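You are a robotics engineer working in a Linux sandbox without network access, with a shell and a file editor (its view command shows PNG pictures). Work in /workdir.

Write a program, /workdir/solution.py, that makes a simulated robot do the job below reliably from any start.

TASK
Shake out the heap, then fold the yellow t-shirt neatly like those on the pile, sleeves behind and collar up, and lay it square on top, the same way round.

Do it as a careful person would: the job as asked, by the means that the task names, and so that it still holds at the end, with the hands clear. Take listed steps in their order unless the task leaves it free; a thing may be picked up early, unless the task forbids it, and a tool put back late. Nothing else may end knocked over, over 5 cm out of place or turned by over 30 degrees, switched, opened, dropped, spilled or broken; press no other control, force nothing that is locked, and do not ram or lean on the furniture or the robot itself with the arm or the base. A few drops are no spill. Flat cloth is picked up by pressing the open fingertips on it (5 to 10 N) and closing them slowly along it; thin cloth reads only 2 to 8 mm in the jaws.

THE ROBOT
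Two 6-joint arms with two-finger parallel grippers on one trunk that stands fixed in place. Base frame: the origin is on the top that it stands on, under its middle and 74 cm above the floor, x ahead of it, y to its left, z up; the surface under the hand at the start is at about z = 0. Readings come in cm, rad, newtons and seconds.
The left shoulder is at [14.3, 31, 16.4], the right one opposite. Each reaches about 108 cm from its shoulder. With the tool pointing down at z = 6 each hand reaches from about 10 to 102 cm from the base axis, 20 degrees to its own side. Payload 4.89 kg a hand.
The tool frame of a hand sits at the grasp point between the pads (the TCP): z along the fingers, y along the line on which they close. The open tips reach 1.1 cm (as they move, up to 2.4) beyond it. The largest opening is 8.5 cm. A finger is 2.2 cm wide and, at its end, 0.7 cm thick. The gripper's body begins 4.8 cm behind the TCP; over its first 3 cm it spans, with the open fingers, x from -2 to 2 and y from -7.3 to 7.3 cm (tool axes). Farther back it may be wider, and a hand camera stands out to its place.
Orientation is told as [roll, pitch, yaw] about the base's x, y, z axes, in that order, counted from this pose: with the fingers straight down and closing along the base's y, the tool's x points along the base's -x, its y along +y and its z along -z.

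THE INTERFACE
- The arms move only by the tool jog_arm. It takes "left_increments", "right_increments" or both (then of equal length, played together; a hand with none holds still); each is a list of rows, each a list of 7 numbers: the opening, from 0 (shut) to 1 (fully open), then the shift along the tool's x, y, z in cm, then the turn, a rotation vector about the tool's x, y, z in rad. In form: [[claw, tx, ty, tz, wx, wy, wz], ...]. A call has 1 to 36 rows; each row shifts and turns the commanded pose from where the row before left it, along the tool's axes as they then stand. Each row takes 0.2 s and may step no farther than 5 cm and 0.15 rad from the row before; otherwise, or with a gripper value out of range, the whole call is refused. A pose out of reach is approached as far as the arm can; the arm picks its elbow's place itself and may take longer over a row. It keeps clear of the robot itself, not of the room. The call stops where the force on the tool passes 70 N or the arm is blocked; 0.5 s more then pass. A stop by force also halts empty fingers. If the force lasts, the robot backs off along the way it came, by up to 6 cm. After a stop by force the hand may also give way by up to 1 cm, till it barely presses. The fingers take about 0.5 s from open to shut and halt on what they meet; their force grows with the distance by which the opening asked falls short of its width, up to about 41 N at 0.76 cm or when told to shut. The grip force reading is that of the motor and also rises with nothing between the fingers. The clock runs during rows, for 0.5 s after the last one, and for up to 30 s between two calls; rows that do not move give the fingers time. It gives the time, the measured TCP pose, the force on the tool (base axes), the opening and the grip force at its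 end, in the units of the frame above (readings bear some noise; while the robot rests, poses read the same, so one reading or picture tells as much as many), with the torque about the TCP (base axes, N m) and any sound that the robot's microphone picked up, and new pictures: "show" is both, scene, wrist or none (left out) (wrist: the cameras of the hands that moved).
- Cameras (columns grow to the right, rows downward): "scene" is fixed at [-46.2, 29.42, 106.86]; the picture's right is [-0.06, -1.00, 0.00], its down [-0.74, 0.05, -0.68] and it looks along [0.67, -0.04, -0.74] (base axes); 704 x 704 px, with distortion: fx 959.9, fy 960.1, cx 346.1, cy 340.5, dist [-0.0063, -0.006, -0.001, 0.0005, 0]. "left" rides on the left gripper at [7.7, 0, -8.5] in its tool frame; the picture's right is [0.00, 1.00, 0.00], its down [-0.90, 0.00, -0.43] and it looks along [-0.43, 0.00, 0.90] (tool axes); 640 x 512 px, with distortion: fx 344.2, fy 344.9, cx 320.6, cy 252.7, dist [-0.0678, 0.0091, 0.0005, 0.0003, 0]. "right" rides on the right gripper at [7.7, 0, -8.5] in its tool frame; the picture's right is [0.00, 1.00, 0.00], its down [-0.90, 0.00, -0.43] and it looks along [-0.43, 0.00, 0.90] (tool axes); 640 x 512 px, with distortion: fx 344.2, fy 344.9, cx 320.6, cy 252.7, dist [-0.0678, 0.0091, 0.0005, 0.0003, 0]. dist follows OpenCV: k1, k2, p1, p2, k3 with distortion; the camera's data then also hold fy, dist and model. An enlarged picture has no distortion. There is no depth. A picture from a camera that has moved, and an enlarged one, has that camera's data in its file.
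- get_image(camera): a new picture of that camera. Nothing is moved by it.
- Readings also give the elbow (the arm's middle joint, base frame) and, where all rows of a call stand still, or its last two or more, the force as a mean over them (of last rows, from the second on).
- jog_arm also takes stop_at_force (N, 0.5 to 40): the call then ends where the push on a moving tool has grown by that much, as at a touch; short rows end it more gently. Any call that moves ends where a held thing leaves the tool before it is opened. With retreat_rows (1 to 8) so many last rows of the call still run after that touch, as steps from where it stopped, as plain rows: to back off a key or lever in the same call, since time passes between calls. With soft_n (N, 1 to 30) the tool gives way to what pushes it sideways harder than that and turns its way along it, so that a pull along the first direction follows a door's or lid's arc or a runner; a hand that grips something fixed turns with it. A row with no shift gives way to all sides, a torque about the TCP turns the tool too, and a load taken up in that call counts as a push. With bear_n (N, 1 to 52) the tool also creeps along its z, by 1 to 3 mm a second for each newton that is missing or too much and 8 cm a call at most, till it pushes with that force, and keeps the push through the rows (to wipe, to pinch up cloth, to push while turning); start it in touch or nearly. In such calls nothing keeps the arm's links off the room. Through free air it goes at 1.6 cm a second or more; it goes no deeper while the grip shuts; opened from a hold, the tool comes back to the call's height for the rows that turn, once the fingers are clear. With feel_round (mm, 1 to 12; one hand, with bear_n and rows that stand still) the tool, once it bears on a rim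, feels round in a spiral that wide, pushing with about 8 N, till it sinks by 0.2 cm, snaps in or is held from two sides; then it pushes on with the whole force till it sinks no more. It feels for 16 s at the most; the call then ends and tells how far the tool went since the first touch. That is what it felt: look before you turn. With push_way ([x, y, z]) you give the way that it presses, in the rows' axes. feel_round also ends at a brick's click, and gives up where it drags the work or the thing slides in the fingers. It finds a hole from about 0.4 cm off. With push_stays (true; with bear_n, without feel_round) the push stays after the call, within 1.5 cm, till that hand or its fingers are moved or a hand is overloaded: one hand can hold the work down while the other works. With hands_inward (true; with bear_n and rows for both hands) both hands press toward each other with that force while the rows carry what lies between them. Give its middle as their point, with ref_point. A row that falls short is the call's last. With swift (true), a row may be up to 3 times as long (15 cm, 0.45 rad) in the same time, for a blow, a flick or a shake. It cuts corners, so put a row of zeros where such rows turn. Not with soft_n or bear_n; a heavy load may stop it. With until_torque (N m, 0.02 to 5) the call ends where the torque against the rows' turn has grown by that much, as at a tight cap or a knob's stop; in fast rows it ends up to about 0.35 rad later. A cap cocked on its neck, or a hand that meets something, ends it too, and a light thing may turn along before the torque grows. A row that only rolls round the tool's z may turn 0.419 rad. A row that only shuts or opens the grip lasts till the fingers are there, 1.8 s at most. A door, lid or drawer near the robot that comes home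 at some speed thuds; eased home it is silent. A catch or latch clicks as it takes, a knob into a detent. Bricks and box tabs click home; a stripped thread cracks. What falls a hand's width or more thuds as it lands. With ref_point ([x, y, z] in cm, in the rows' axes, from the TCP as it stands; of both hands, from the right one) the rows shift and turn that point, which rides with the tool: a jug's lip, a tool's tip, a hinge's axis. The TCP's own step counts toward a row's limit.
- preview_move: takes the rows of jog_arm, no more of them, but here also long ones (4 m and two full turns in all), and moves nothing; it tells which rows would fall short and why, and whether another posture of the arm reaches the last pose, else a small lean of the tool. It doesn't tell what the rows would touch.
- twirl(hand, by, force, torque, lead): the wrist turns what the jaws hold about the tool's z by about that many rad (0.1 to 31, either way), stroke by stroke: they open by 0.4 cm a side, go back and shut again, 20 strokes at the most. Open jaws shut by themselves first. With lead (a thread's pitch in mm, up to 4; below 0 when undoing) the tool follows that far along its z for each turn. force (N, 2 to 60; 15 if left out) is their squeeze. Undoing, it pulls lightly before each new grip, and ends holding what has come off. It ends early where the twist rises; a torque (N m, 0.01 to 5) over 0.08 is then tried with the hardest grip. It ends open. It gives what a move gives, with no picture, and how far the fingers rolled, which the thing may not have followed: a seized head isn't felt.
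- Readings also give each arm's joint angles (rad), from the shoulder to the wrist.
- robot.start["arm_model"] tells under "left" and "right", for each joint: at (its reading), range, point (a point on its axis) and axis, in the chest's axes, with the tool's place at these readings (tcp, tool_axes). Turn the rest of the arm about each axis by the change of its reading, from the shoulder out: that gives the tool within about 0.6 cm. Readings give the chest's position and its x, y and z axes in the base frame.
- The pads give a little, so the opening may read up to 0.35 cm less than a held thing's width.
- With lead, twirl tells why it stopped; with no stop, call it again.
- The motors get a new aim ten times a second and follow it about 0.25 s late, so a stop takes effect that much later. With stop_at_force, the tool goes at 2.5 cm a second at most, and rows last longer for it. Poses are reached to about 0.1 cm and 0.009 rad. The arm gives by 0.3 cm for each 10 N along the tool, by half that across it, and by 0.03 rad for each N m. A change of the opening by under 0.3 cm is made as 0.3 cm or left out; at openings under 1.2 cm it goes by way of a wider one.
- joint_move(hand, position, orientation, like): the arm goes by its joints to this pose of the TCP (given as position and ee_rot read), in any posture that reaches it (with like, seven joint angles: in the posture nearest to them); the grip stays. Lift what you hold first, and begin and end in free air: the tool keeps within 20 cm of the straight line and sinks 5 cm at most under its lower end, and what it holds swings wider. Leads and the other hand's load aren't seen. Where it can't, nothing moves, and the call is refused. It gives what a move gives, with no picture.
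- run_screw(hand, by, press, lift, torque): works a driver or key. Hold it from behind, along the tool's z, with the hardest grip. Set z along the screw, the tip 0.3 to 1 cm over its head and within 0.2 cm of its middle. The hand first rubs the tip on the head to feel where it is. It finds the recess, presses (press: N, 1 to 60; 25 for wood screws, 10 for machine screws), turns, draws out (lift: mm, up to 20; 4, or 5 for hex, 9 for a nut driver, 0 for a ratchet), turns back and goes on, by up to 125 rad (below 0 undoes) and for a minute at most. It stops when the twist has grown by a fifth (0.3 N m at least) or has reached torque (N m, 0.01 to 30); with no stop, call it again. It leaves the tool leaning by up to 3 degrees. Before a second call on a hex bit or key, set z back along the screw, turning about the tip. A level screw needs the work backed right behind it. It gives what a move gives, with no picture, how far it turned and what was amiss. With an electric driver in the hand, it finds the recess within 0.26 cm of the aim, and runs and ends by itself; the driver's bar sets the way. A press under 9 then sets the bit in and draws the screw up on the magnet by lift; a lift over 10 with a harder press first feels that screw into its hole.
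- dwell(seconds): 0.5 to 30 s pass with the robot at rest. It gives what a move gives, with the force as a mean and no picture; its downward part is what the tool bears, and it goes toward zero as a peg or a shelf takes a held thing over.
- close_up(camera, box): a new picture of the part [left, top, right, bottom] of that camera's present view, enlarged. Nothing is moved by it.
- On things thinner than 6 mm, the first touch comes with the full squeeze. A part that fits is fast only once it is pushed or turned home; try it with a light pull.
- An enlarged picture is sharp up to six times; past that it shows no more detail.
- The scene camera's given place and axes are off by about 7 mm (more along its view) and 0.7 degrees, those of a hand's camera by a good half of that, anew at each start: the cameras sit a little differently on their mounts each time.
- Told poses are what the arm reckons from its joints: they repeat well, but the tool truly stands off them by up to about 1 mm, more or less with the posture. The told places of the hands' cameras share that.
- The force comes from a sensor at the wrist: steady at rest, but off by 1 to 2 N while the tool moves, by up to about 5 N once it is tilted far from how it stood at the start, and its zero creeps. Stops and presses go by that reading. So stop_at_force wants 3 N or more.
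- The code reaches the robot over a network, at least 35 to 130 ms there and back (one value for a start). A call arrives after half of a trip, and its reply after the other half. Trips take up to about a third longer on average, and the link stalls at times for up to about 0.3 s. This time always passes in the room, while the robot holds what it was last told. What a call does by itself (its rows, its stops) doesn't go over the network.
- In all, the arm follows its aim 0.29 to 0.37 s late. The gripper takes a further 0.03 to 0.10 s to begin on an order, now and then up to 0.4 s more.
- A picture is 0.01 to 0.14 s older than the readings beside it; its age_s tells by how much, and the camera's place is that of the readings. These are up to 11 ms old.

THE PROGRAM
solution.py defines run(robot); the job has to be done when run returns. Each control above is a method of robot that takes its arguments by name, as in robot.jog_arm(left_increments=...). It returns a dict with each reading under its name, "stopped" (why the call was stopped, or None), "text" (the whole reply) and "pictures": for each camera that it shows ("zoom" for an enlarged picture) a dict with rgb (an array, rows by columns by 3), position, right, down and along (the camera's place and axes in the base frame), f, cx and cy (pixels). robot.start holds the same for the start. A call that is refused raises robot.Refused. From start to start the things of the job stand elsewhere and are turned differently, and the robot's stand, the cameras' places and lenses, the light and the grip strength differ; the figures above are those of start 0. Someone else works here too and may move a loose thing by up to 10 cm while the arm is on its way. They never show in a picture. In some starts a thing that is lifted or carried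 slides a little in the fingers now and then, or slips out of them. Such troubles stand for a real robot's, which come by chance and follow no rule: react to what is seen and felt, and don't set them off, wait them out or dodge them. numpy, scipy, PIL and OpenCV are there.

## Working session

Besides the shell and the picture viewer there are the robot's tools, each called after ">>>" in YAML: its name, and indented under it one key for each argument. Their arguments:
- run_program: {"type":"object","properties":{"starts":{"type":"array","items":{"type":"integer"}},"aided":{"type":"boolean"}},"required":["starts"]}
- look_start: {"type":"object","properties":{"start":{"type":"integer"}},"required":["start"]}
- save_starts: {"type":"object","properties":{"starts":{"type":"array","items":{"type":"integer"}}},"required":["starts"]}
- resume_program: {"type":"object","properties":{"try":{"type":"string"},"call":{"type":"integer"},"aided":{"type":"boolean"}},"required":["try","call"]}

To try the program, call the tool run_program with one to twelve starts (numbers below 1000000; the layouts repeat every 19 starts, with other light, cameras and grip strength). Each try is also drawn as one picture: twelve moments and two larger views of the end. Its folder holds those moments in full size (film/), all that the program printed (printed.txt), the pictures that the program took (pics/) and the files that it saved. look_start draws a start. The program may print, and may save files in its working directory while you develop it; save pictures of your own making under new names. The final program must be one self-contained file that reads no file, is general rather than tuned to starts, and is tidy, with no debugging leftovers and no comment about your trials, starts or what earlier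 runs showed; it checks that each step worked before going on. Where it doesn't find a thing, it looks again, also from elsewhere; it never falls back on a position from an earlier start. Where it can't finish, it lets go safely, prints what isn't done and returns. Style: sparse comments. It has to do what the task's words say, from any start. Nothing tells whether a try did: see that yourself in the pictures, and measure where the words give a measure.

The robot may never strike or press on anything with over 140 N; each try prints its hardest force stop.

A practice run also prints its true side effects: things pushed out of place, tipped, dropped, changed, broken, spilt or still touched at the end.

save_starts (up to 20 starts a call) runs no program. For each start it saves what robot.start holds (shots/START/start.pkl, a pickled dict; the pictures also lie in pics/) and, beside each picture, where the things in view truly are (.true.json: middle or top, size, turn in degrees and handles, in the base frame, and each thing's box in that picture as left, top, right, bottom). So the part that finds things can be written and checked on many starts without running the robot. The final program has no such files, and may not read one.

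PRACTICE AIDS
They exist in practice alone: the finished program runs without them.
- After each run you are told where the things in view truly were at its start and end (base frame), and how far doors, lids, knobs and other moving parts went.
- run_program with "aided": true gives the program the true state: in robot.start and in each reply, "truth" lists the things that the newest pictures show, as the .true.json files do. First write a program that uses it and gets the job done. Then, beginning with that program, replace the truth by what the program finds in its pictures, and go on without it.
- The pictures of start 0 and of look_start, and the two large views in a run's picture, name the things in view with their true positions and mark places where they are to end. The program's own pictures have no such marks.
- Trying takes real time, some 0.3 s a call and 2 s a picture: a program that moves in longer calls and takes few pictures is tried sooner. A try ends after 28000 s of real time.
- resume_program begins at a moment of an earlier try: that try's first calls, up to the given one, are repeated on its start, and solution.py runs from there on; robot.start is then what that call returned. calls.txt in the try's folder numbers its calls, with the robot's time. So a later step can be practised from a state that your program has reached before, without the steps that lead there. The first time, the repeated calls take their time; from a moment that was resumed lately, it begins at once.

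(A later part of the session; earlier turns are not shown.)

View /workdir/view/m.png

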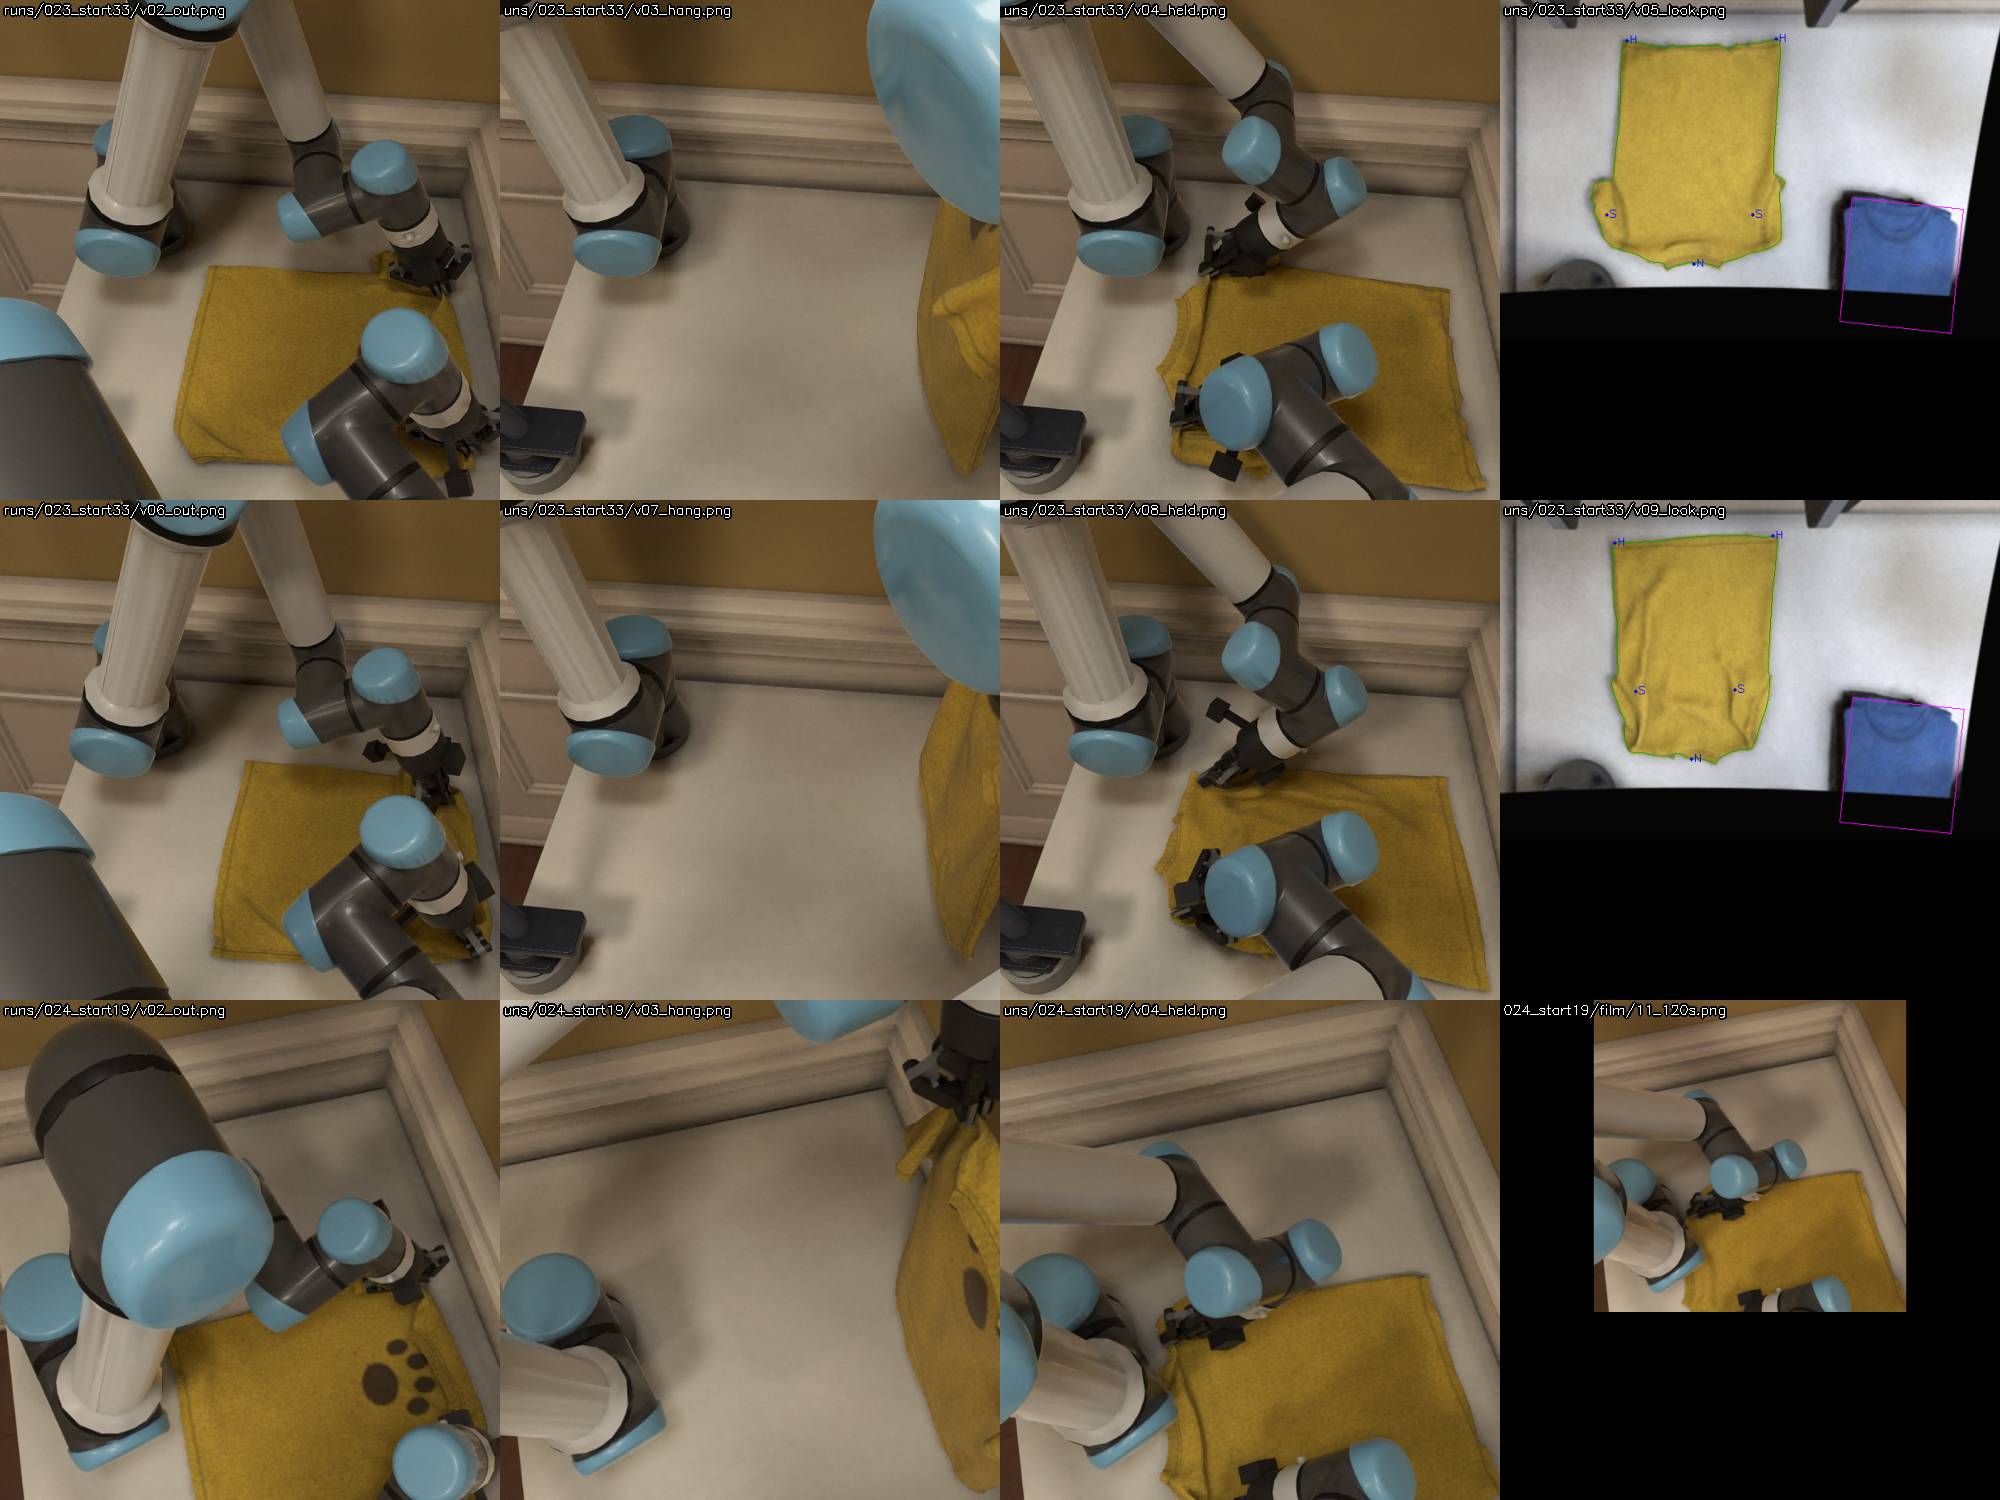

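```bash
cd /workdir && wc -l src/*.py && cat src/a_motion.py
```

```text
   371 src/a_motion.py
   324 src/a_motion_old.py
   308 src/b_see.py
    75 src/b_see_old.py
   113 src/base.py
   584 src/c_job.py
    57 src/dbg.py
    50 src/dbg_old.py
    14 src/e1.py
    69 src/e10.py
    74 src/e11.py
    75 src/e12.py
    63 src/e13.py
    73 src/e14.py
   116 src/e15.py
    24 src/e2.py
    39 src/e3.py
    68 src/e4.py
    20 src/e5.py
    23 src/e6.py
    52 src/e7.py
    20 src/e8.py
    35 src/e9.py
    29 src/ex.py
    47 src/ex2.py
    17 src/x0.py
    36 src/x1.py
    13 src/x2.py
    44 src/x3.py
  2833 total
"""Shakes out a heaped t-shirt, folds it and lays it on the pile. Lengths in cm, base frame."""
from itertools import chain, permutations, product

import cv2
import numpy as np
from scipy import ndimage
from scipy.optimize import least_squares
from scipy.spatial.transform import Rotation
from scipy.stats import theilslopes

HANDS = ("left", "right")
OTHER = {"left": "right", "right": "left"}
UP = np.array([0.0, 0.0, 1.0])
DOWN = np.diag([-1.0, 1.0, -1.0])
FULL_OPENING = 8.5


class Trouble(Exception):
    pass


def vec(*values):
    return np.array(values, float)


def at(xy, z):
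    return vec(xy[0], xy[1], z)


def unit(v):
    return v / np.maximum(np.linalg.norm(v, axis=-1, keepdims=True), 1e-9)


def perp(v):
    return vec(-v[1], v[0])


def heading(v):
    return float(np.degrees(np.arctan2(v[1], v[0])))


def direction(degrees):
    return vec(np.cos(np.radians(degrees)), np.sin(np.radians(degrees)))


def wrap(degrees, period=360.0):
    return (degrees + period / 2) % period - period / 2


def spin(axis, angle):
    return cv2.Rodrigues(np.asarray(axis, float) * angle)[0]


def rotvec(R):
    return Rotation.from_matrix(R).as_rotvec()


def tool(yaw=0.0, lean=0.0, roll=0.0):
    """Tool axes: fingers down, leaning by `lean` degrees towards the heading `yaw`, closing across it."""
    return Rotation.from_euler("xyz", [roll, -lean, yaw], degrees=True).as_matrix() @ DOWN


def tipped(R, way, degrees):
    """The same tool with its fingers swung towards the level direction `way`."""
    return spin(np.cross(-UP, at(unit(way), 0)), np.radians(degrees)) @ R


def blend(a, b, t):
    return a[0] + (b[0] - a[0]) * t, turned(a[1], b[1], t), b[2]


def tips(p, R, claw=0.0):
    """The pose that puts the shut fingertips at p."""
    return p - 2.4 * R[:, 2], R, claw


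def turned(R, Q, t):
    return spin(rotvec(Q @ R.T), t) @ R


def tip_reach(opening):
    """How far the fingertips stand beyond the TCP."""
    return np.sqrt(5.7 ** 2 - (opening / 2 - 0.6) ** 2) - 3.3


# ---------------------------------------------------------------- arm model

class Arm:
    """Kinematics and a capsule outline of one arm, for many joint settings at once."""
    JOINTS = [0, 1, 3, 4, 5, 6]
    # base, shoulder, upper arm, elbow, forearm, three wrist links, palm, camera, sensor box, knuckles, fingertips
    RADII = vec(7.2, 6.2, 5.4, 6.0, 4.2, 4.2, 4.2, 4.2, 2.2, 2.2, 2.0, 1.3, 1.0)
    GUARD = vec(1.0, 1.0, 3.0, 1.3, 2.0, 0.0, 1.5)

    def __init__(self, model, chest):
        self.zero = np.array(model["at"])[self.JOINTS]
        self.limits = np.array(model["range"])[self.JOINTS]
        self.points = np.array(model["point"])[self.JOINTS] + chest
        self.axes = np.array([unit(a) for a in np.array(model["axis"])[self.JOINTS]])
        self.skew = np.array([np.cross(np.eye(3), a) for a in self.axes])
        self.tcp = np.array(model["tcp"]) + chest
        self.tool = Rotation.from_matrix(np.array(model["tool_axes"]).T).as_matrix()

    def forward(self, q):
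        angle = (q - self.zero)[..., None, None]
        turns = np.eye(3) + np.sin(angle) * self.skew + (1 - np.cos(angle)) * (self.skew @ self.skew)
        R, t, points, axes = np.eye(3), np.zeros((len(q), 3)), np.zeros((len(q), 6, 3)), np.zeros((len(q), 6, 3))
        for i in range(6):
            points[:, i], axes[:, i] = R @ self.points[i] + t, R @ self.axes[i]
            R = R @ turns[:, i]
            t = points[:, i] - R @ self.points[i]
        return R @ self.tcp + t, R @ self.tool, points, axes

    def inverse(self, p, R, q):
        for _ in range(10):
            x, Q, points, axes = self.forward(q)
            miss = np.hstack([p - x, 10 * np.cross(Q, R, axis=1).sum(2)])
            if np.abs(miss).max() < 0.1:
                break
            J = np.dstack([np.cross(axes, x[:, None] - points), 20 * axes])
            step = (J @ np.linalg.solve(J.transpose(0, 2, 1) @ J + np.eye(6), miss[..., None]))[..., 0]
            q = np.clip(q + step / np.maximum(1, np.abs(step).max(1, keepdims=True) / 0.4), *self.limits.T)
        return q, np.linalg.norm(miss, axis=1)

    def links(self, q, claw):
        x, R, P, _ = self.forward(q)
        X, Y, Z = R.transpose(2, 0, 1)
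        P, claw = P.transpose(1, 0, 2), np.reshape(claw, (-1, 1))
        inward = unit(P[1] - P[0])
        elbow, palm, heel = P[2] + 13.1 * inward, (3.6 + 1.6 * claw) * Y, (1.5 + 4.0 * claw) * Y
        return np.array([(P[0] - 16 * UP, P[0] + UP), (P[0], P[1] + 1.5 * inward), (P[1], elbow),
                         (elbow + 1.5 * inward, P[2]), (P[2], P[3]), (P[3] - 1.8 * inward, P[4]),
                         (P[4] - 1.8 * unit(P[5] - P[4]), P[5]), (P[5] - 1.8 * Z, x - 14 * Z),
                         (x - 7 * Z - palm, x - 7 * Z + palm),
                         (x - 12 * Z + 3 * X, x - 10.5 * Z + 9.5 * X),
                         (x - 9.5 * Z - 4.5 * X, x - 13 * Z - 4.5 * X),
                         (x - 3.3 * Z - heel, x - 3.3 * Z + heel), (x - 4.3 * claw * Y, x + 4.3 * claw * Y)]).transpose(2, 0, 1, 3)


MAST = np.array([[(0, 0, 0), (0, 0, 3)], [(-6, 0, 11), (6, 0, 11)], [(-2, 0, 10), (-16, 0, 70)]], float)
MAST_RADII = vec(5.5, 3.0, 2.5)


def gap(A, ra, B, rb):
    """Least distance between two sets of capsules, for each leading index."""
    def dot(u, v):
        return np.einsum("...k,...k", u, v)
    a, b = (A[..., 1, :] - A[..., 0, :])[..., :, None, :], (B[..., 1, :] - B[..., 0, :])[..., None, :, :]
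    r = A[..., :, None, 0, :] - B[..., None, :, 0, :]
    aa, bb, ab, ar, br = dot(a, a) + 1e-6, dot(b, b) + 1e-6, dot(a, b), dot(a, r), dot(b, r)
    s = np.clip((ab * br - ar * bb) / (aa * bb - ab * ab), 0, 1)
    t = np.clip((ab * s + br) / bb, 0, 1)
    s = np.clip((ab * t - ar) / aa, 0, 1)
    return (np.linalg.norm(r + s[..., None] * a - t[..., None] * b, axis=-1) - ra[:, None] - rb).min((-1, -2))


# ---------------------------------------------------------------- moving

READY = {"left": (vec(40, 26, 32), tool(-20, -5), None), "right": (vec(40, -18, 32), tool(20, -5), None)}


class Hands:
    def __init__(self, robot):
        self.robot = robot
        self.now = robot.start
        if "arm_model" not in self.now:  #dbg
            self.now = dict(self.now, arm_model=pickle.load(open("/workdir/shots/14/start.pkl", "rb"))["arm_model"])  #dbg
        chest = vec(*self.now["chest position"])
        self.arms = {h: Arm(self.now["arm_model"][h], chest) for h in HANDS}
        self.claw = {h: float(np.clip(self.width(h) / FULL_OPENING, 0, 1)) for h in HANDS}
        self.walls, self.pile = vec(99, 99), None

    def holds(self, hand):
        return self.claw[hand] == 0 and self.width(hand) > 0.11

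    def width(self, hand):
        return self.now[hand + "_width"]

    def force(self, hand):
        return vec(*self.now[hand + "_force"])

    def position(self, hand):
        return vec(*self.now[hand + "_position"])

    def axes(self, hand):
        return Rotation.from_euler("xyz", self.now[hand + "_ee_rot"]).as_matrix() @ DOWN

    def pose(self, hand):
        return self.position(hand), self.axes(hand), self.claw[hand]

    def backed(self, hand, distance):
        """The way point that lies so far back along the fingers."""
        return (self.position(hand) - distance * self.axes(hand)[:, 2],)

    def joints(self, hand):
        return vec(*self.now[hand + "_joint angles"])[Arm.JOINTS]

    def room(self, links):
        """Clearance of one arm from the walls, the table, the pile, the mast and itself."""
        r = Arm.RADII
        pile = np.full(len(links), 99.0)
        if self.pile:
            points = links[:, 1:, :1] + np.linspace(0, 1, 5)[:, None] * (links[:, 1:, 1:] - links[:, 1:, :1])
            pile = (self.pile.outside(points) - r[1:, None]).min((1, 2))
        x, y = self.walls + (-1.5, 1.2)
        rails = np.array([[(*end, z), (x, y, z)] for end in ((x, -90), (-50, y)) for z in (13, 17)])
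        walls = np.minimum((self.walls + (-1, 1.5) - links[:, 2:, :, :2] - r[2:, None, None]).min((1, 2, 3)),
                           gap(links[:, 2:], r[2:], rails, np.full(4, 3.0)))
        return np.min([pile, walls, 4 * walls - 1.5, gap(links[:, 2:], r[2:], MAST, MAST_RADII),
                       (links[:, 3:11, :, 2] - r[3:11, None]).min((1, 2)) + 1.5,
                       gap(links[:, 6:], r[6:] + Arm.GUARD, links[:, :3], r[:3]),
                       gap(links[:, 8:], r[8:], links[:, 4:5], r[4:5])], 0)

    def follow(self, hand, paths, lead=0):
        """The arm's links along equally long paths, and each path's own clearance (far below zero when out of reach)."""
        arm = self.arms[hand]
        P, R, claw = (np.array([[pose[k] for pose in path] for path in paths]) for k in range(3))
        q = np.tile(self.joints(hand), (len(paths), 1))
        p0, R0, _ = self.pose(hand)
        turn = Rotation.from_matrix(R[:, 0] @ R0.T).as_rotvec()
        for k in np.arange(1, lead) / lead:
            q, _ = arm.inverse(p0 + k * (P[:, 0] - p0), Rotation.from_rotvec(k * turn).as_matrix() @ R0, q)
        settings, misses = [], []
        for i in range(P.shape[1]):
            q, miss = arm.inverse(P[:, i], R[:, i], q)
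            settings.append(q)
            misses.append(miss)
        q, miss = np.stack(settings, 1).reshape(-1, 6), np.stack(misses, 1).ravel()
        links = arm.links(q, claw.ravel())
        slack = np.c_[q - arm.limits[:, 0], arm.limits[:, 1] - q, q[:, 2] - 0.15, 2.66 - q[:, 2], np.abs(np.sin(q[:, 4])) - 0.15].min(1)
        room = np.where(miss > 0.5, -20 - miss, np.minimum(self.room(links), 2 + 20 * slack))
        return links.reshape(*claw.shape, *links.shape[1:]), room.reshape(claw.shape).min(1)

    @staticmethod
    def apart(one, other):
        return gap(one, Arm.RADII, other, Arm.RADII).min(-1) - 3

    def clearance(self, paths):
        followed = {h: self.follow(h, [paths.get(h) or [self.pose(h)]]) for h in HANDS}
        return min(*(followed[h][1][0] for h in paths), self.apart(followed["left"][0], followed["right"][0])[0])

    def choose(self, options, enough=2.0):
        """Of each hand's (cost, way) options, those that are cheap and leave room; also how much room."""
        def penalty(room):
            return 2 * np.maximum(0, enough - room) + 6 * np.maximum(0, 0.6 - room)

        ranked = []
        for h, choices in options.items():
            cost = np.array([choice[0] for choice in choices])
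            links, room = self.follow(h, [choice[1] for choice in choices], lead=5)
            if len(options) == 1:
                room = np.minimum(room, self.apart(links, self.follow(OTHER[h], [[self.pose(OTHER[h])]])[0]))
            cost = cost + penalty(room)
            order = np.argsort(cost)[:60]
            ranked.append((order, cost[order], links[order], room[order]))
        picks = np.indices([len(entry[0]) for entry in ranked]).reshape(len(ranked), -1)
        cost = sum(entry[1][pick] for entry, pick in zip(ranked, picks))
        room = np.min([entry[3][pick] for entry, pick in zip(ranked, picks)], 0)
        unchecked = np.full(len(room), len(ranked) > 1)
        while unchecked[np.argmin(cost)]:
            order = np.argsort(cost)
            batch = order[unchecked[order]][:30]
            apart = self.apart(*(entry[2][pick[batch]] for entry, pick in zip(ranked, picks)))
            cost[batch] += penalty(apart)
            room[batch], unchecked[batch] = np.minimum(room[batch], apart), False
        best = np.argmin(cost)
        print("    choose: room %.1f cost %.1f" % (room[best], cost[best]))  #dbg
        return {h: options[h][entry[0][pick[best]]][1] for h, entry, pick in zip(options, ranked, picks)}, room[best]

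    def trace(self, ways, step=4.8, turn=0.145, start=None):
        """Rows of poses through way points (position, axes, claw); what is left out stays as it was."""
        last = {h: self.pose(h) for h in ways} | (start or {})
        paths = {h: [] for h in ways}
        for i in range(max(map(len, ways.values()))):
            goal, rows = {}, 1
            for h, way in ways.items():
                given = (*way[i], None, None) if i < len(way) else (None,) * 3
                goal[h] = tuple(last[h][k] if given[k] is None else given[k] for k in range(3))
                rows = max(rows, np.linalg.norm(goal[h][0] - last[h][0]) / (step[i] if np.ndim(step) else step),
                           np.linalg.norm(rotvec(goal[h][1] @ last[h][1].T)) / turn)
            rows = int(np.ceil(rows))
            for h in ways:
                paths[h] += [blend(last[h], goal[h], k / rows) for k in range(1, rows + 1)]
            last = goal
        return paths

    def play(self, paths, **options):
        """Runs the rows; tells whether the hands got to their end. A hand that is pushed hard or loses its cloth is trouble."""
        rows = max(map(len, paths.values()))
        holders = [h for h in HANDS if self.holds(h) and all(pose[2] == 0 for pose in paths.get(h, []))]
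        most = 3 if options.get("swift") else 1
        for part in np.array_split(np.arange(rows), int(np.ceil(rows / 35))):
            increments = {}
            for h, path in paths.items():
                p, R, _ = self.pose(h)
                increments[h + "_increments"] = table = []
                for i in part:
                    target, axes, self.claw[h] = path[min(i, len(path) - 1)]
                    shift, turn = R.T @ (target - p), rotvec(R.T @ axes)
                    shift *= min(1, 4.99 * most / max(np.linalg.norm(shift), 1e-9))
                    turn *= min(1, 0.1495 * most / max(np.linalg.norm(turn), 1e-9))
                    table.append([float(v) for v in (self.claw[h], *shift, *turn)])
                    p, R = p + R @ shift, R @ spin(turn, 1)
            self.now = self.robot.jog_arm(**increments, **options)
            stopped = self.now["stopped"]
            if stopped: print("stopped:", stopped[:150])  #dbg
            if stopped and "force" in stopped and "stop_at_force" not in options:
                raise Trouble("a hand ran into something")
            if not all(self.holds(h) for h in holders):
                raise Trouble("the shirt slipped out of a hand")
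            if stopped:
                return False
        off = max(np.linalg.norm(self.position(h) - path[-1][0]) for h, path in paths.items())
        if off > 1.5 and "bear_n" not in options: print("fell short", round(off, 1), self.now.get("text", "")[:300])  #dbg
        return off < 1.5 or "bear_n" in options

    def go(self, ways, step=4.8):
        """Steadily through way points, going on once from where the rows were broken off."""
        paths = self.trace(ways, step)
        room = self.clearance(paths)
        if room < 1.0: print("  tight", round(room, 1), why(self, paths))  #dbg
        if room < min(-1.5, self.clearance({h: [self.pose(h)] for h in ways}) - 1):
            raise Trouble("no clear way for the arms")
        if self.play(paths):
            return
        off = sum(np.linalg.norm([pose[0] - self.position(h) for pose in path], axis=1) for h, path in paths.items())
        if off[-1] > 3 and not self.play({h: path[np.argmin(off):] for h, path in paths.items()}):
            raise Trouble("an arm was held up")

    def route(self, goals):
        """Legs to one pose for each hand: straight, one hand after the other, or by a detour."""
        routes = [[goals]]
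        if len(goals) > 1:
            routes += [[{h: goals[h]} for h in order] for order in (HANDS, HANDS[::-1])]
        routes += [[{h: READY[h] for h in via}, {h: goals.get(h, self.pose(h)) for h in {*goals, *via}}] for via in (HANDS[:1], HANDS[1:], HANDS)]
        routes += [[{h: READY[h]} for h in order] + [{h: goals.get(h, self.pose(h)) for h in HANDS}] for order in (HANDS, HANDS[::-1])]
        enough, best = min(2.0, self.clearance({h: [self.pose(h)] for h in goals}) - 0.3), None
        for legs in routes:
            paths = self.trace({h: [leg.get(h, (None,)) for leg in legs] for h in HANDS if any(h in leg for leg in legs)}, 8, 0.3)
            room = self.clearance(paths)
            if not best or room > best[0] + 0.3:
                best = room, legs
                worst = paths  #dbg
            if room >= min(enough, self.clearance({h: path[-1:] for h, path in paths.items()}) - 0.3):
                break
        if best[0] < 1: print("  tight travel", round(best[0], 1), why(self, worst))  #dbg
        if best[0] < min(-1.5, enough - 1):
            raise Trouble("no clear way for the arms")
        return best[1]

    def travel(self, goals):
        """Quickly through free air; where an arm is held up, back a little and by another way."""
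        for _ in range(3):
            for leg in self.route(goals):
                before = {h: self.pose(h) for h in leg}
                ways = {h: [goal] for h, goal in leg.items()}
                if not (self.play(self.trace(ways, 9, 0.3), swift=True) or self.play(self.trace(ways))):
                    break
            else:
                return
            self.play(self.trace({h: [blend(self.pose(h), pose, 0.3)] for h, pose in before.items()}))
            self.play(self.trace({h: [blend(self.pose(h), READY[h], 0.5)] for h in before}))
        raise Trouble("an arm was held up")

    def picture(self, camera, box=None):
        if box is None:
            reply = self.robot.get_image(camera=camera)
        else:
            reply = self.robot.close_up(camera=camera, box=[int(v) for v in box])
        self.truth = reply.get("truth")  #dbg
        return reply["pictures"][camera if box is None else "zoom"]
```

```bash
cd /workdir && cat src/b_see.py
```

```text
# ---------------------------------------------------------------- seeing

def project(picture, points):
    d = np.asarray(points, float) - picture["position"]
    depth = np.maximum(d @ picture["along"], 1e-3)
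    x, y = np.clip(d @ picture["right"] / depth, -2, 2), np.clip(d @ picture["down"] / depth, -2, 2)
    if picture.get("dist") is not None:
        k1, k2, p1, p2, k3 = picture["dist"]
        r = x * x + y * y
        gain = 1 + r * (k1 + r * (k2 + r * k3))
        x, y = x * gain + 2 * p1 * x * y + p2 * (r + 2 * x * x), y * gain + p1 * (r + 2 * y * y) + 2 * p2 * x * y
    return np.stack([picture["cx"] + picture["f"] * x, picture["cy"] + picture.get("fy", picture["f"]) * y], -1)


def tidy(mask, operation, radius):
    disk = cv2.getStructuringElement(cv2.MORPH_ELLIPSE, (2 * int(radius) + 1,) * 2)
    return cv2.morphologyEx(mask.astype(np.uint8), operation, disk) > 0


def largest(mask):
    count, labels, stats, _ = cv2.connectedComponentsWithStats(mask.astype(np.uint8))
    return labels == 1 + np.argmax(stats[1:, cv2.CC_STAT_AREA]) if count > 1 else mask


def along(points, step):
    """Evenly spaced points on a line through the given ones."""
    points = np.asarray(points, float)
    run = np.r_[0, np.cumsum(np.linalg.norm(np.diff(points, axis=0), axis=1))]
    marks = np.linspace(0, run[-1], max(2, int(run[-1] / step) + 1))
    return np.stack([np.interp(marks, run, column) for column in points.T], -1)


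class Frame:
    """Level coordinates (a, b): a along `axis` from `origin`, b to its left."""

    def __init__(self, origin, axis):
        self.origin, self.axis, self.side = np.asarray(origin, float), unit(axis), perp(unit(axis))

    def place(self, ab):
        return self.origin + np.asarray(ab, float) @ np.array([self.axis, self.side])

    def local(self, xy):
        return (np.asarray(xy) - self.origin) @ np.array([self.axis, self.side]).T

    def moved(self, a=0.0, b=0.0, degrees=0.0):
        return Frame(self.place((a, b)), direction(heading(self.axis) + degrees))


class Plan:
    """A picture redrawn as a map of the level plane at height z; x runs up the map and y to its left."""
    SCALE = 6
    CORNER = vec(72, 85)
    SIZE = (80, 145)

    def __init__(self, picture, z, walls):
        self.picture, self.z, self.eye = picture, z, np.asarray(picture["position"])
        rows, columns = np.indices((self.SIZE[0] * self.SCALE, self.SIZE[1] * self.SCALE))
        self.xy = self.place(np.stack([columns, rows], -1))
        coarse = self.place(np.stack(np.meshgrid(*(np.arange(n) * self.SCALE + (self.SCALE - 1) / 2 for n in self.SIZE[::-1])), -1))
        uv = project(picture, np.dstack([coarse, np.full(self.SIZE, z)])).astype(np.float32)
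        uv = cv2.resize(uv, None, fx=self.SCALE, fy=self.SCALE, interpolation=cv2.INTER_LINEAR)
        height, width = picture["rgb"].shape[:2]
        rgb = cv2.remap(np.ascontiguousarray(picture["rgb"]), uv[..., 0], uv[..., 1], cv2.INTER_LINEAR).astype(np.float32)
        self.seen = (uv[..., 0] > 1) & (uv[..., 0] < width - 2) & (uv[..., 1] > 1) & (uv[..., 1] < height - 2)
        self.table = self.seen & (self.xy[..., 0] > -4) & (self.xy < walls + 1).all(-1)
        smooth = cv2.GaussianBlur(rgb, (0, 0), 0.8) + 4
        some = smooth[::4, ::4][self.table[::4, ::4]]
        plain = some[(some.min(-1) > 0.55 * some.max(-1)) & (some[:, 1] > 70)]
        self.colour = smooth / (np.median(plain, 0) if len(plain) > 50 else np.ones(3) * smooth.max()).astype(np.float32)

    def place(self, pixels):
        return self.CORNER - np.asarray(pixels, float)[..., ::-1] / self.SCALE

    def pixel(self, xy):
        return ((self.CORNER - np.asarray(xy)) * self.SCALE)[..., ::-1]

    def sample(self, image, xy):
        where = np.moveaxis(self.pixel(xy)[..., ::-1], -1, 0)
        return ndimage.map_coordinates(np.asarray(image, np.float32), where, order=1, mode="nearest")

    def raised(self, xy, z):
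        """Where things that the plan shows at xy are if their height is z."""
        return self.eye[:2] + (xy - self.eye[:2]) * (self.eye[2] - z) / (self.eye[2] - self.z)

    def lowered(self, xy, z):
        return self.eye[:2] + (xy - self.eye[:2]) * (self.eye[2] - self.z) / (self.eye[2] - z)

    def yellow(self):
        red, green, blue = np.moveaxis(self.colour, -1, 0)
        return tidy(self.table & (blue < 0.55 * green) & (red < 1.6 * green) & (green > 0.14), cv2.MORPH_OPEN, 1)

    def cloth(self):
        """The yellow shirt with its print, or None."""
        yellow = self.yellow()
        yellow &= largest(tidy(yellow, cv2.MORPH_CLOSE, self.SCALE))
        if yellow.sum() < 60 * self.SCALE ** 2:
            return None
        dark = (self.colour[..., 1] < 0.5) & tidy(yellow, cv2.MORPH_CLOSE, 3 * self.SCALE)
        whole = largest(tidy(yellow | dark, cv2.MORPH_CLOSE, 1))
        blots = tidy(dark & ~yellow, cv2.MORPH_OPEN, 0.6 * self.SCALE)
        return Shape(self, largest(tidy(yellow | blots, cv2.MORPH_CLOSE, 1) & whole), blots)

    def coloured(self):
        """The largest garment-sized patch of one strong colour other than the shirt's, or None."""
        tint = np.log(self.colour)
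        tint -= tint.mean(-1, keepdims=True)
        strong = self.table & (np.linalg.norm(tint, axis=-1) > 0.3) & (self.colour.max(-1) > 0.25) & ~tidy(self.yellow(), cv2.MORPH_DILATE, 3)
        _, labels, stats, _ = cv2.connectedComponentsWithStats(tidy(strong, cv2.MORPH_OPEN, 2 * self.SCALE).astype(np.uint8))
        patch = largest((stats[:, 2:4].max(1) < 40 * self.SCALE)[labels])
        if patch.sum() < 60 * self.SCALE ** 2:
            return None
        hue = np.median(tint[patch], 0)
        share = tint @ (hue / (hue @ hue))
        alike = self.table & (share > 0.5) & (np.linalg.norm(tint - share[..., None] * hue, axis=-1) < 0.3) & (self.colour.max(-1) > 0.2)
        return Shape(self, largest(tidy(alike & tidy(patch, cv2.MORPH_DILATE, self.SCALE), cv2.MORPH_OPEN, 3)))

    def walls(self):
        """Where the table ends ahead and to the left: at a dark joint, or else where the view ends."""
        light = np.where(self.seen & ~tidy(self.yellow(), cv2.MORPH_DILATE, 15), np.log(self.colour.mean(-1)), np.nan)[::-1, ::-1]
        x, y = self.xy[::-1, 0, 0], self.xy[0, ::-1, 1]
        ends = []
        for places, strip in ((x, light[:, (y > -25) & (y < 40)]), (y, light[(x > 22) & (x < 56)].T)):
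            usable = (places > 45) & (np.isfinite(strip).mean(1) > 0.2)
            places, profile = places[usable], np.nanmedian(strip[usable], 1)
            depth = ndimage.grey_closing(profile, 3 * self.SCALE) - profile
            first = np.argmax(depth > 0.1)
            ends.append(places[first + np.argmax(depth[first:first + 9])] if depth.max() > 0.1 else places[-1])
        return vec(*ends)


class Shape:
    """A patch on a plan."""

    def __init__(self, plan, mask, blots=None):
        contour = max(cv2.findContours(mask.astype(np.uint8), cv2.RETR_EXTERNAL, cv2.CHAIN_APPROX_NONE)[0], key=len)
        self.plan, self.mask = plan, cv2.fillPoly(np.zeros(mask.shape, np.uint8), [contour], 1) > 0
        edge = ndimage.gaussian_filter1d(plan.place(contour[:, 0]), 1.2, axis=0, mode="wrap")
        edge = edge[::1 if cv2.contourArea(edge.astype(np.float32), True) > 0 else -1]
        self.outline = along(np.vstack([edge, edge[:1]]), 0.25)[:-1]
        self.points = plan.xy[::2, ::2][self.mask[::2, ::2]]
        self.area, self.middle = self.mask.sum() / plan.SCALE ** 2, self.points.mean(0)
        self.blots = None if blots is None else plan.xy[blots & self.mask]
        self.whole = plan.sample(tidy(plan.seen, cv2.MORPH_ERODE, 3), self.outline).min() > 0.5
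        inner, outer = (cv2.distanceTransform(m.astype(np.uint8), cv2.DIST_L2, 5) for m in (self.mask, ~self.mask))
        self.depth = (inner - outer) / plan.SCALE

    def inside(self, xy):
        """How far places lie within the outline."""
        return self.plan.sample(self.depth, xy)

    def nearest(self, xy):
        return self.outline[np.argmin(np.linalg.norm(self.outline - xy, axis=1))]

    def inward(self, xy, radius=4.0):
        return unit(self.points[np.linalg.norm(self.points - xy, axis=1) < radius].mean(0) - xy)

    def farthest(self, way):
        return self.outline[np.argmax(self.outline @ way)]

    def sharpness(self, span=6):
        """How far the outline turns outward at each of its points."""
        before, after = unit(self.outline - np.roll(self.outline, span, 0)), unit(np.roll(self.outline, -span, 0) - self.outline)
        return np.arctan2(before[:, 0] * after[:, 1] - before[:, 1] * after[:, 0], (before * after).sum(1))

    def corners(self):
        sharpness = self.sharpness(10)
        return self.outline[(sharpness > 0.6) & (sharpness == ndimage.maximum_filter1d(sharpness, 25, mode="wrap"))]

    def corner(self, xy, radius):
        """Index of the sharpest point of the outline near a place."""
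        off = np.linalg.norm(self.outline - xy, axis=1)
        return int(np.argmax(np.where(off < off.min() + radius, self.sharpness(), -9)))

    def fit(self, frame, model):
        """The frame, shifted and turned so that the model's points lie on the outline."""
        change = least_squares(lambda m: self.inside(frame.moved(*(m - 10)).place(model)), np.full(3, 10.0), loss="cauchy",
                               f_scale=0.7, diff_step=0.01, x_scale=(1, 1, 3), max_nfev=15).x
        return frame.moved(*(change - 10))

    def match(self, model, first, second):
        """Misfit and frame of the best place, heading away from the robot, for a piece of outline between two corners."""
        span, frames = np.linalg.norm(second - first), []
        for i in range(0, len(self.outline), 2):
            ahead = np.roll(self.outline, -i, 0)[:int(6 * span)]
            j = np.argmax(np.linalg.norm(ahead - ahead[0], axis=1) > span)
            axis = direction(heading(ahead[j] - ahead[0]) - heading(second - first))
            frames.append(Frame(ahead[0], axis).moved(*-first))

        def misfit(frames):
            return np.sqrt((np.minimum(np.abs(self.inside(np.array([f.place(model) for f in frames]))), 2) ** 2).mean(1))

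        frames = [f for f in frames if f.axis[0] > -0.2] or frames
        frames = [self.fit(frames[i], model) for i in np.argsort(misfit(frames))[:6]]
        blunt = np.maximum(0, 0.7 - self.sharpness())
        scores = misfit(frames) + [0.5 * sum(blunt[self.corner(f.place(p), 1.5)] for p in (first, second)) for f in frames]
        return scores.min(), frames[np.argmin(scores)]


# ---------------------------------------------------------------- the shirt and the pile

# Half the outline of the flat shirt as (a, b): a down from the line of the neck points, b to the side.
NAPE, NECK, SHOULDER, CUFF, CUFF_END, ARMPIT, HEM = (np.array(p, float) for p in (
    (1.6, 0), (0, 5.5), (5.7, 15.4), (13.5, 26.2), (21.4, 20.2), (19, 17.2), (47, 17.2)))


def mirrored(ab, side):
    return np.asarray(ab) * (1, side)


def both_sides(ab):
    return np.vstack([ab, mirrored(ab, -1)])


COLLAR = both_sides(along([NAPE, (1.2, 3), NECK, NECK + 0.65 * (SHOULDER - NECK)], 0.7))
ARM = np.vstack([along([(0.9, 2.5), NECK, NECK + 0.3 * (SHOULDER - NECK)], 0.5),
                 along([NECK, SHOULDER, CUFF, CUFF + 0.7 * (CUFF_END - CUFF)], 1.0)])
BODY = both_sides(along([ARMPIT + (3, 0), HEM - (3, 0)], 1.5))


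def find_neck(shape):
    """The frame of the neck, from the collar or from one shoulder with its sleeve, and that sleeve's side; or None."""
    found = [(*shape.match(COLLAR, NECK, mirrored(NECK, -1)), 0),
             (*shape.match(ARM, CUFF, NECK), 1),
             (*shape.match(mirrored(ARM, -1), mirrored(NECK, -1), mirrored(CUFF, -1)), -1)]
    print("    neck fits", [round(float(f[0]), 2) for f in found])  #dbg
    misfit, frame, side = min(found, key=lambda f: f[0])
    return (frame, side) if misfit < 0.52 else None


def find_shoulders(shape, frame, side):
    """Places on the shoulders, by side, found along the outline from the neck points, and their b; or None."""
    outline, sharpness = shape.outline, shape.sharpness()
    first = side or 1
    necks = {first: shape.corner(frame.place(mirrored(NECK, first)), 1.5)}
    ahead = (necks[first] + first * np.arange(70)) % len(outline)
    ahead = ahead[np.abs(np.linalg.norm(outline[ahead] - outline[ahead[0]], axis=1) - 2 * NECK[1]) < 2.2]
    if not len(ahead):
        return None
    necks[-first] = ahead[np.argmax(sharpness[ahead])]
    ways = {s: outline[(neck - s * np.arange(90)) % len(outline)] for s, neck in necks.items()}
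    # A shoulder close to the far edge may lie under its sleeve; then both are taken nearer to the neck.
    for reach in np.arange(9, 4, -0.5):
        ends = {s: way[np.argmax(np.linalg.norm(way - way[0], axis=1) > reach)] for s, way in ways.items()}
        if max(end[0] for end in ends.values()) < outline[:, 0].max() - 7.5:
            break
    return (ends, NECK[1] + 0.87 * reach) if 0.75 < np.linalg.norm(ends[1] - ends[-1]) / (2 * NECK[1] + 1.75 * reach) < 1.2 else None


def find_hem(shape):
    """The corners of a straight edge of the hem's length at the far side, by side; or None."""
    ends = {s: shape.farthest(vec(1, 0.8 * s)) for s in (1, -1)}
    straight = np.abs(shape.inside(np.linspace(ends[1], ends[-1], 9))).max() < 2.5
    return ends if straight and shape.area > 1000 and -9 < np.linalg.norm(ends[1] - ends[-1]) - 2 * HEM[1] < 4 else None


def lies_flat(shape, frame):
    """The frame of the whole shirt if it lies spread out with both sleeves showing, or None."""
    frame = shape.fit(frame, np.vstack([COLLAR, BODY]))
    a, b = frame.local(shape.outline).T
    hem = a[(a > 30) & (np.abs(b) < 13)]
    print("    flat? sides %.2f" % np.abs(shape.inside(frame.place(BODY))).mean(), "hem", np.percentile(hem, [0, 100]).round(1) if len(hem) else None, "sleeves", b.min().round(1), b.max().round(1), frame.origin.round(1), round(heading(frame.axis), 1))  #dbg
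    square = np.abs(shape.inside(frame.place(BODY))).mean() < 0.8 and len(hem) and hem.min() > HEM[0] - 5.5 and np.ptp(hem) < 3.5
    return frame if square and min(b.max(), -b.min()) > HEM[1] + 1.5 else None


def height_of(above, aside):
    """The height of a flat top that two shapes show, from the edge that is turned away from the second view."""
    normals = -unit(np.roll(aside.outline, -4, 0) - np.roll(aside.outline, 4, 0)) @ np.array([[0, 1], [-1, 0]])
    edge = aside.outline[normals @ unit(above.plan.eye[:2] - aside.plan.eye[:2]) > 0.7]
    heights = np.arange(1, 16, 0.1)
    return heights[np.argmin([np.median(np.abs(above.inside(above.plan.lowered(aside.plan.raised(edge, z), z)))) for z in heights])]


class Pile:
    """The top shirt of the pile: its frame (from the middle towards the collar), length, width and height."""

    RIM = 0.5  # the rounded, shaded edge that the colour patch leaves out

    def __init__(self, shape):
        middle, _, angle = cv2.minAreaRect(shape.outline.astype(np.float32))
        frames = [Frame(middle, direction(angle + turn)) for turn in (0, 90, 180, 270)]
        frame = max(frames, key=lambda f: self.collar_likeness(shape, f))
        for _ in range(2):
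            a, b = frame.local(shape.outline).T
            flank = (a > 0.8 * a.min()) & (a < 0.55 * a.max())
            sides = [theilslopes(b[flank & (s * b > 0)], a[flank & (s * b > 0)])[:2] for s in (1, -1)]
            slope, shift = np.mean(sides, 0)
            rear, front = np.median(a[(a < 0) & (np.abs(b) < 0.7 * b.max())]), np.percentile(a, 98.5)
            frame = frame.moved((rear + front) / 2, shift, np.degrees(slope))
        self.frame, self.shape, self.top = frame, shape, shape.plan.z + 1.5 * self.RIM
        self.length, self.width = front - rear + 2 * self.RIM, sides[0][1] - sides[1][1] + 2 * self.RIM

    @staticmethod
    def collar_likeness(shape, frame):
        """How clearly a dark seam runs in an arc at this end."""
        light, front = np.log(shape.plan.colour.mean(-1)), np.percentile(frame.local(shape.outline)[:, 0], 90)
        arc = np.array([direction(degrees) for degrees in range(120, 241, 5)])
        centres = np.array(list(product(front + np.arange(-2, 2, 0.25), np.arange(-1.5, 1.6, 0.5))))[:, None]
        inner, seam, outer = (shape.plan.sample(light, frame.place(centres + radius * arc)) for radius in (5.4, 6.3, 7.2))
        return np.median(np.minimum(inner, outer) - seam, axis=1).max()

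    def outside(self, points):
        """Distance of points in space from the pile."""
        beyond = np.abs(self.frame.local(points[..., :2])) - vec(self.length, self.width) / 2
        beyond = np.concatenate([beyond, points[..., 2:] - self.top], -1)
        return np.linalg.norm(np.maximum(beyond, 0), axis=-1) + np.minimum(beyond.max(-1), 0)
```

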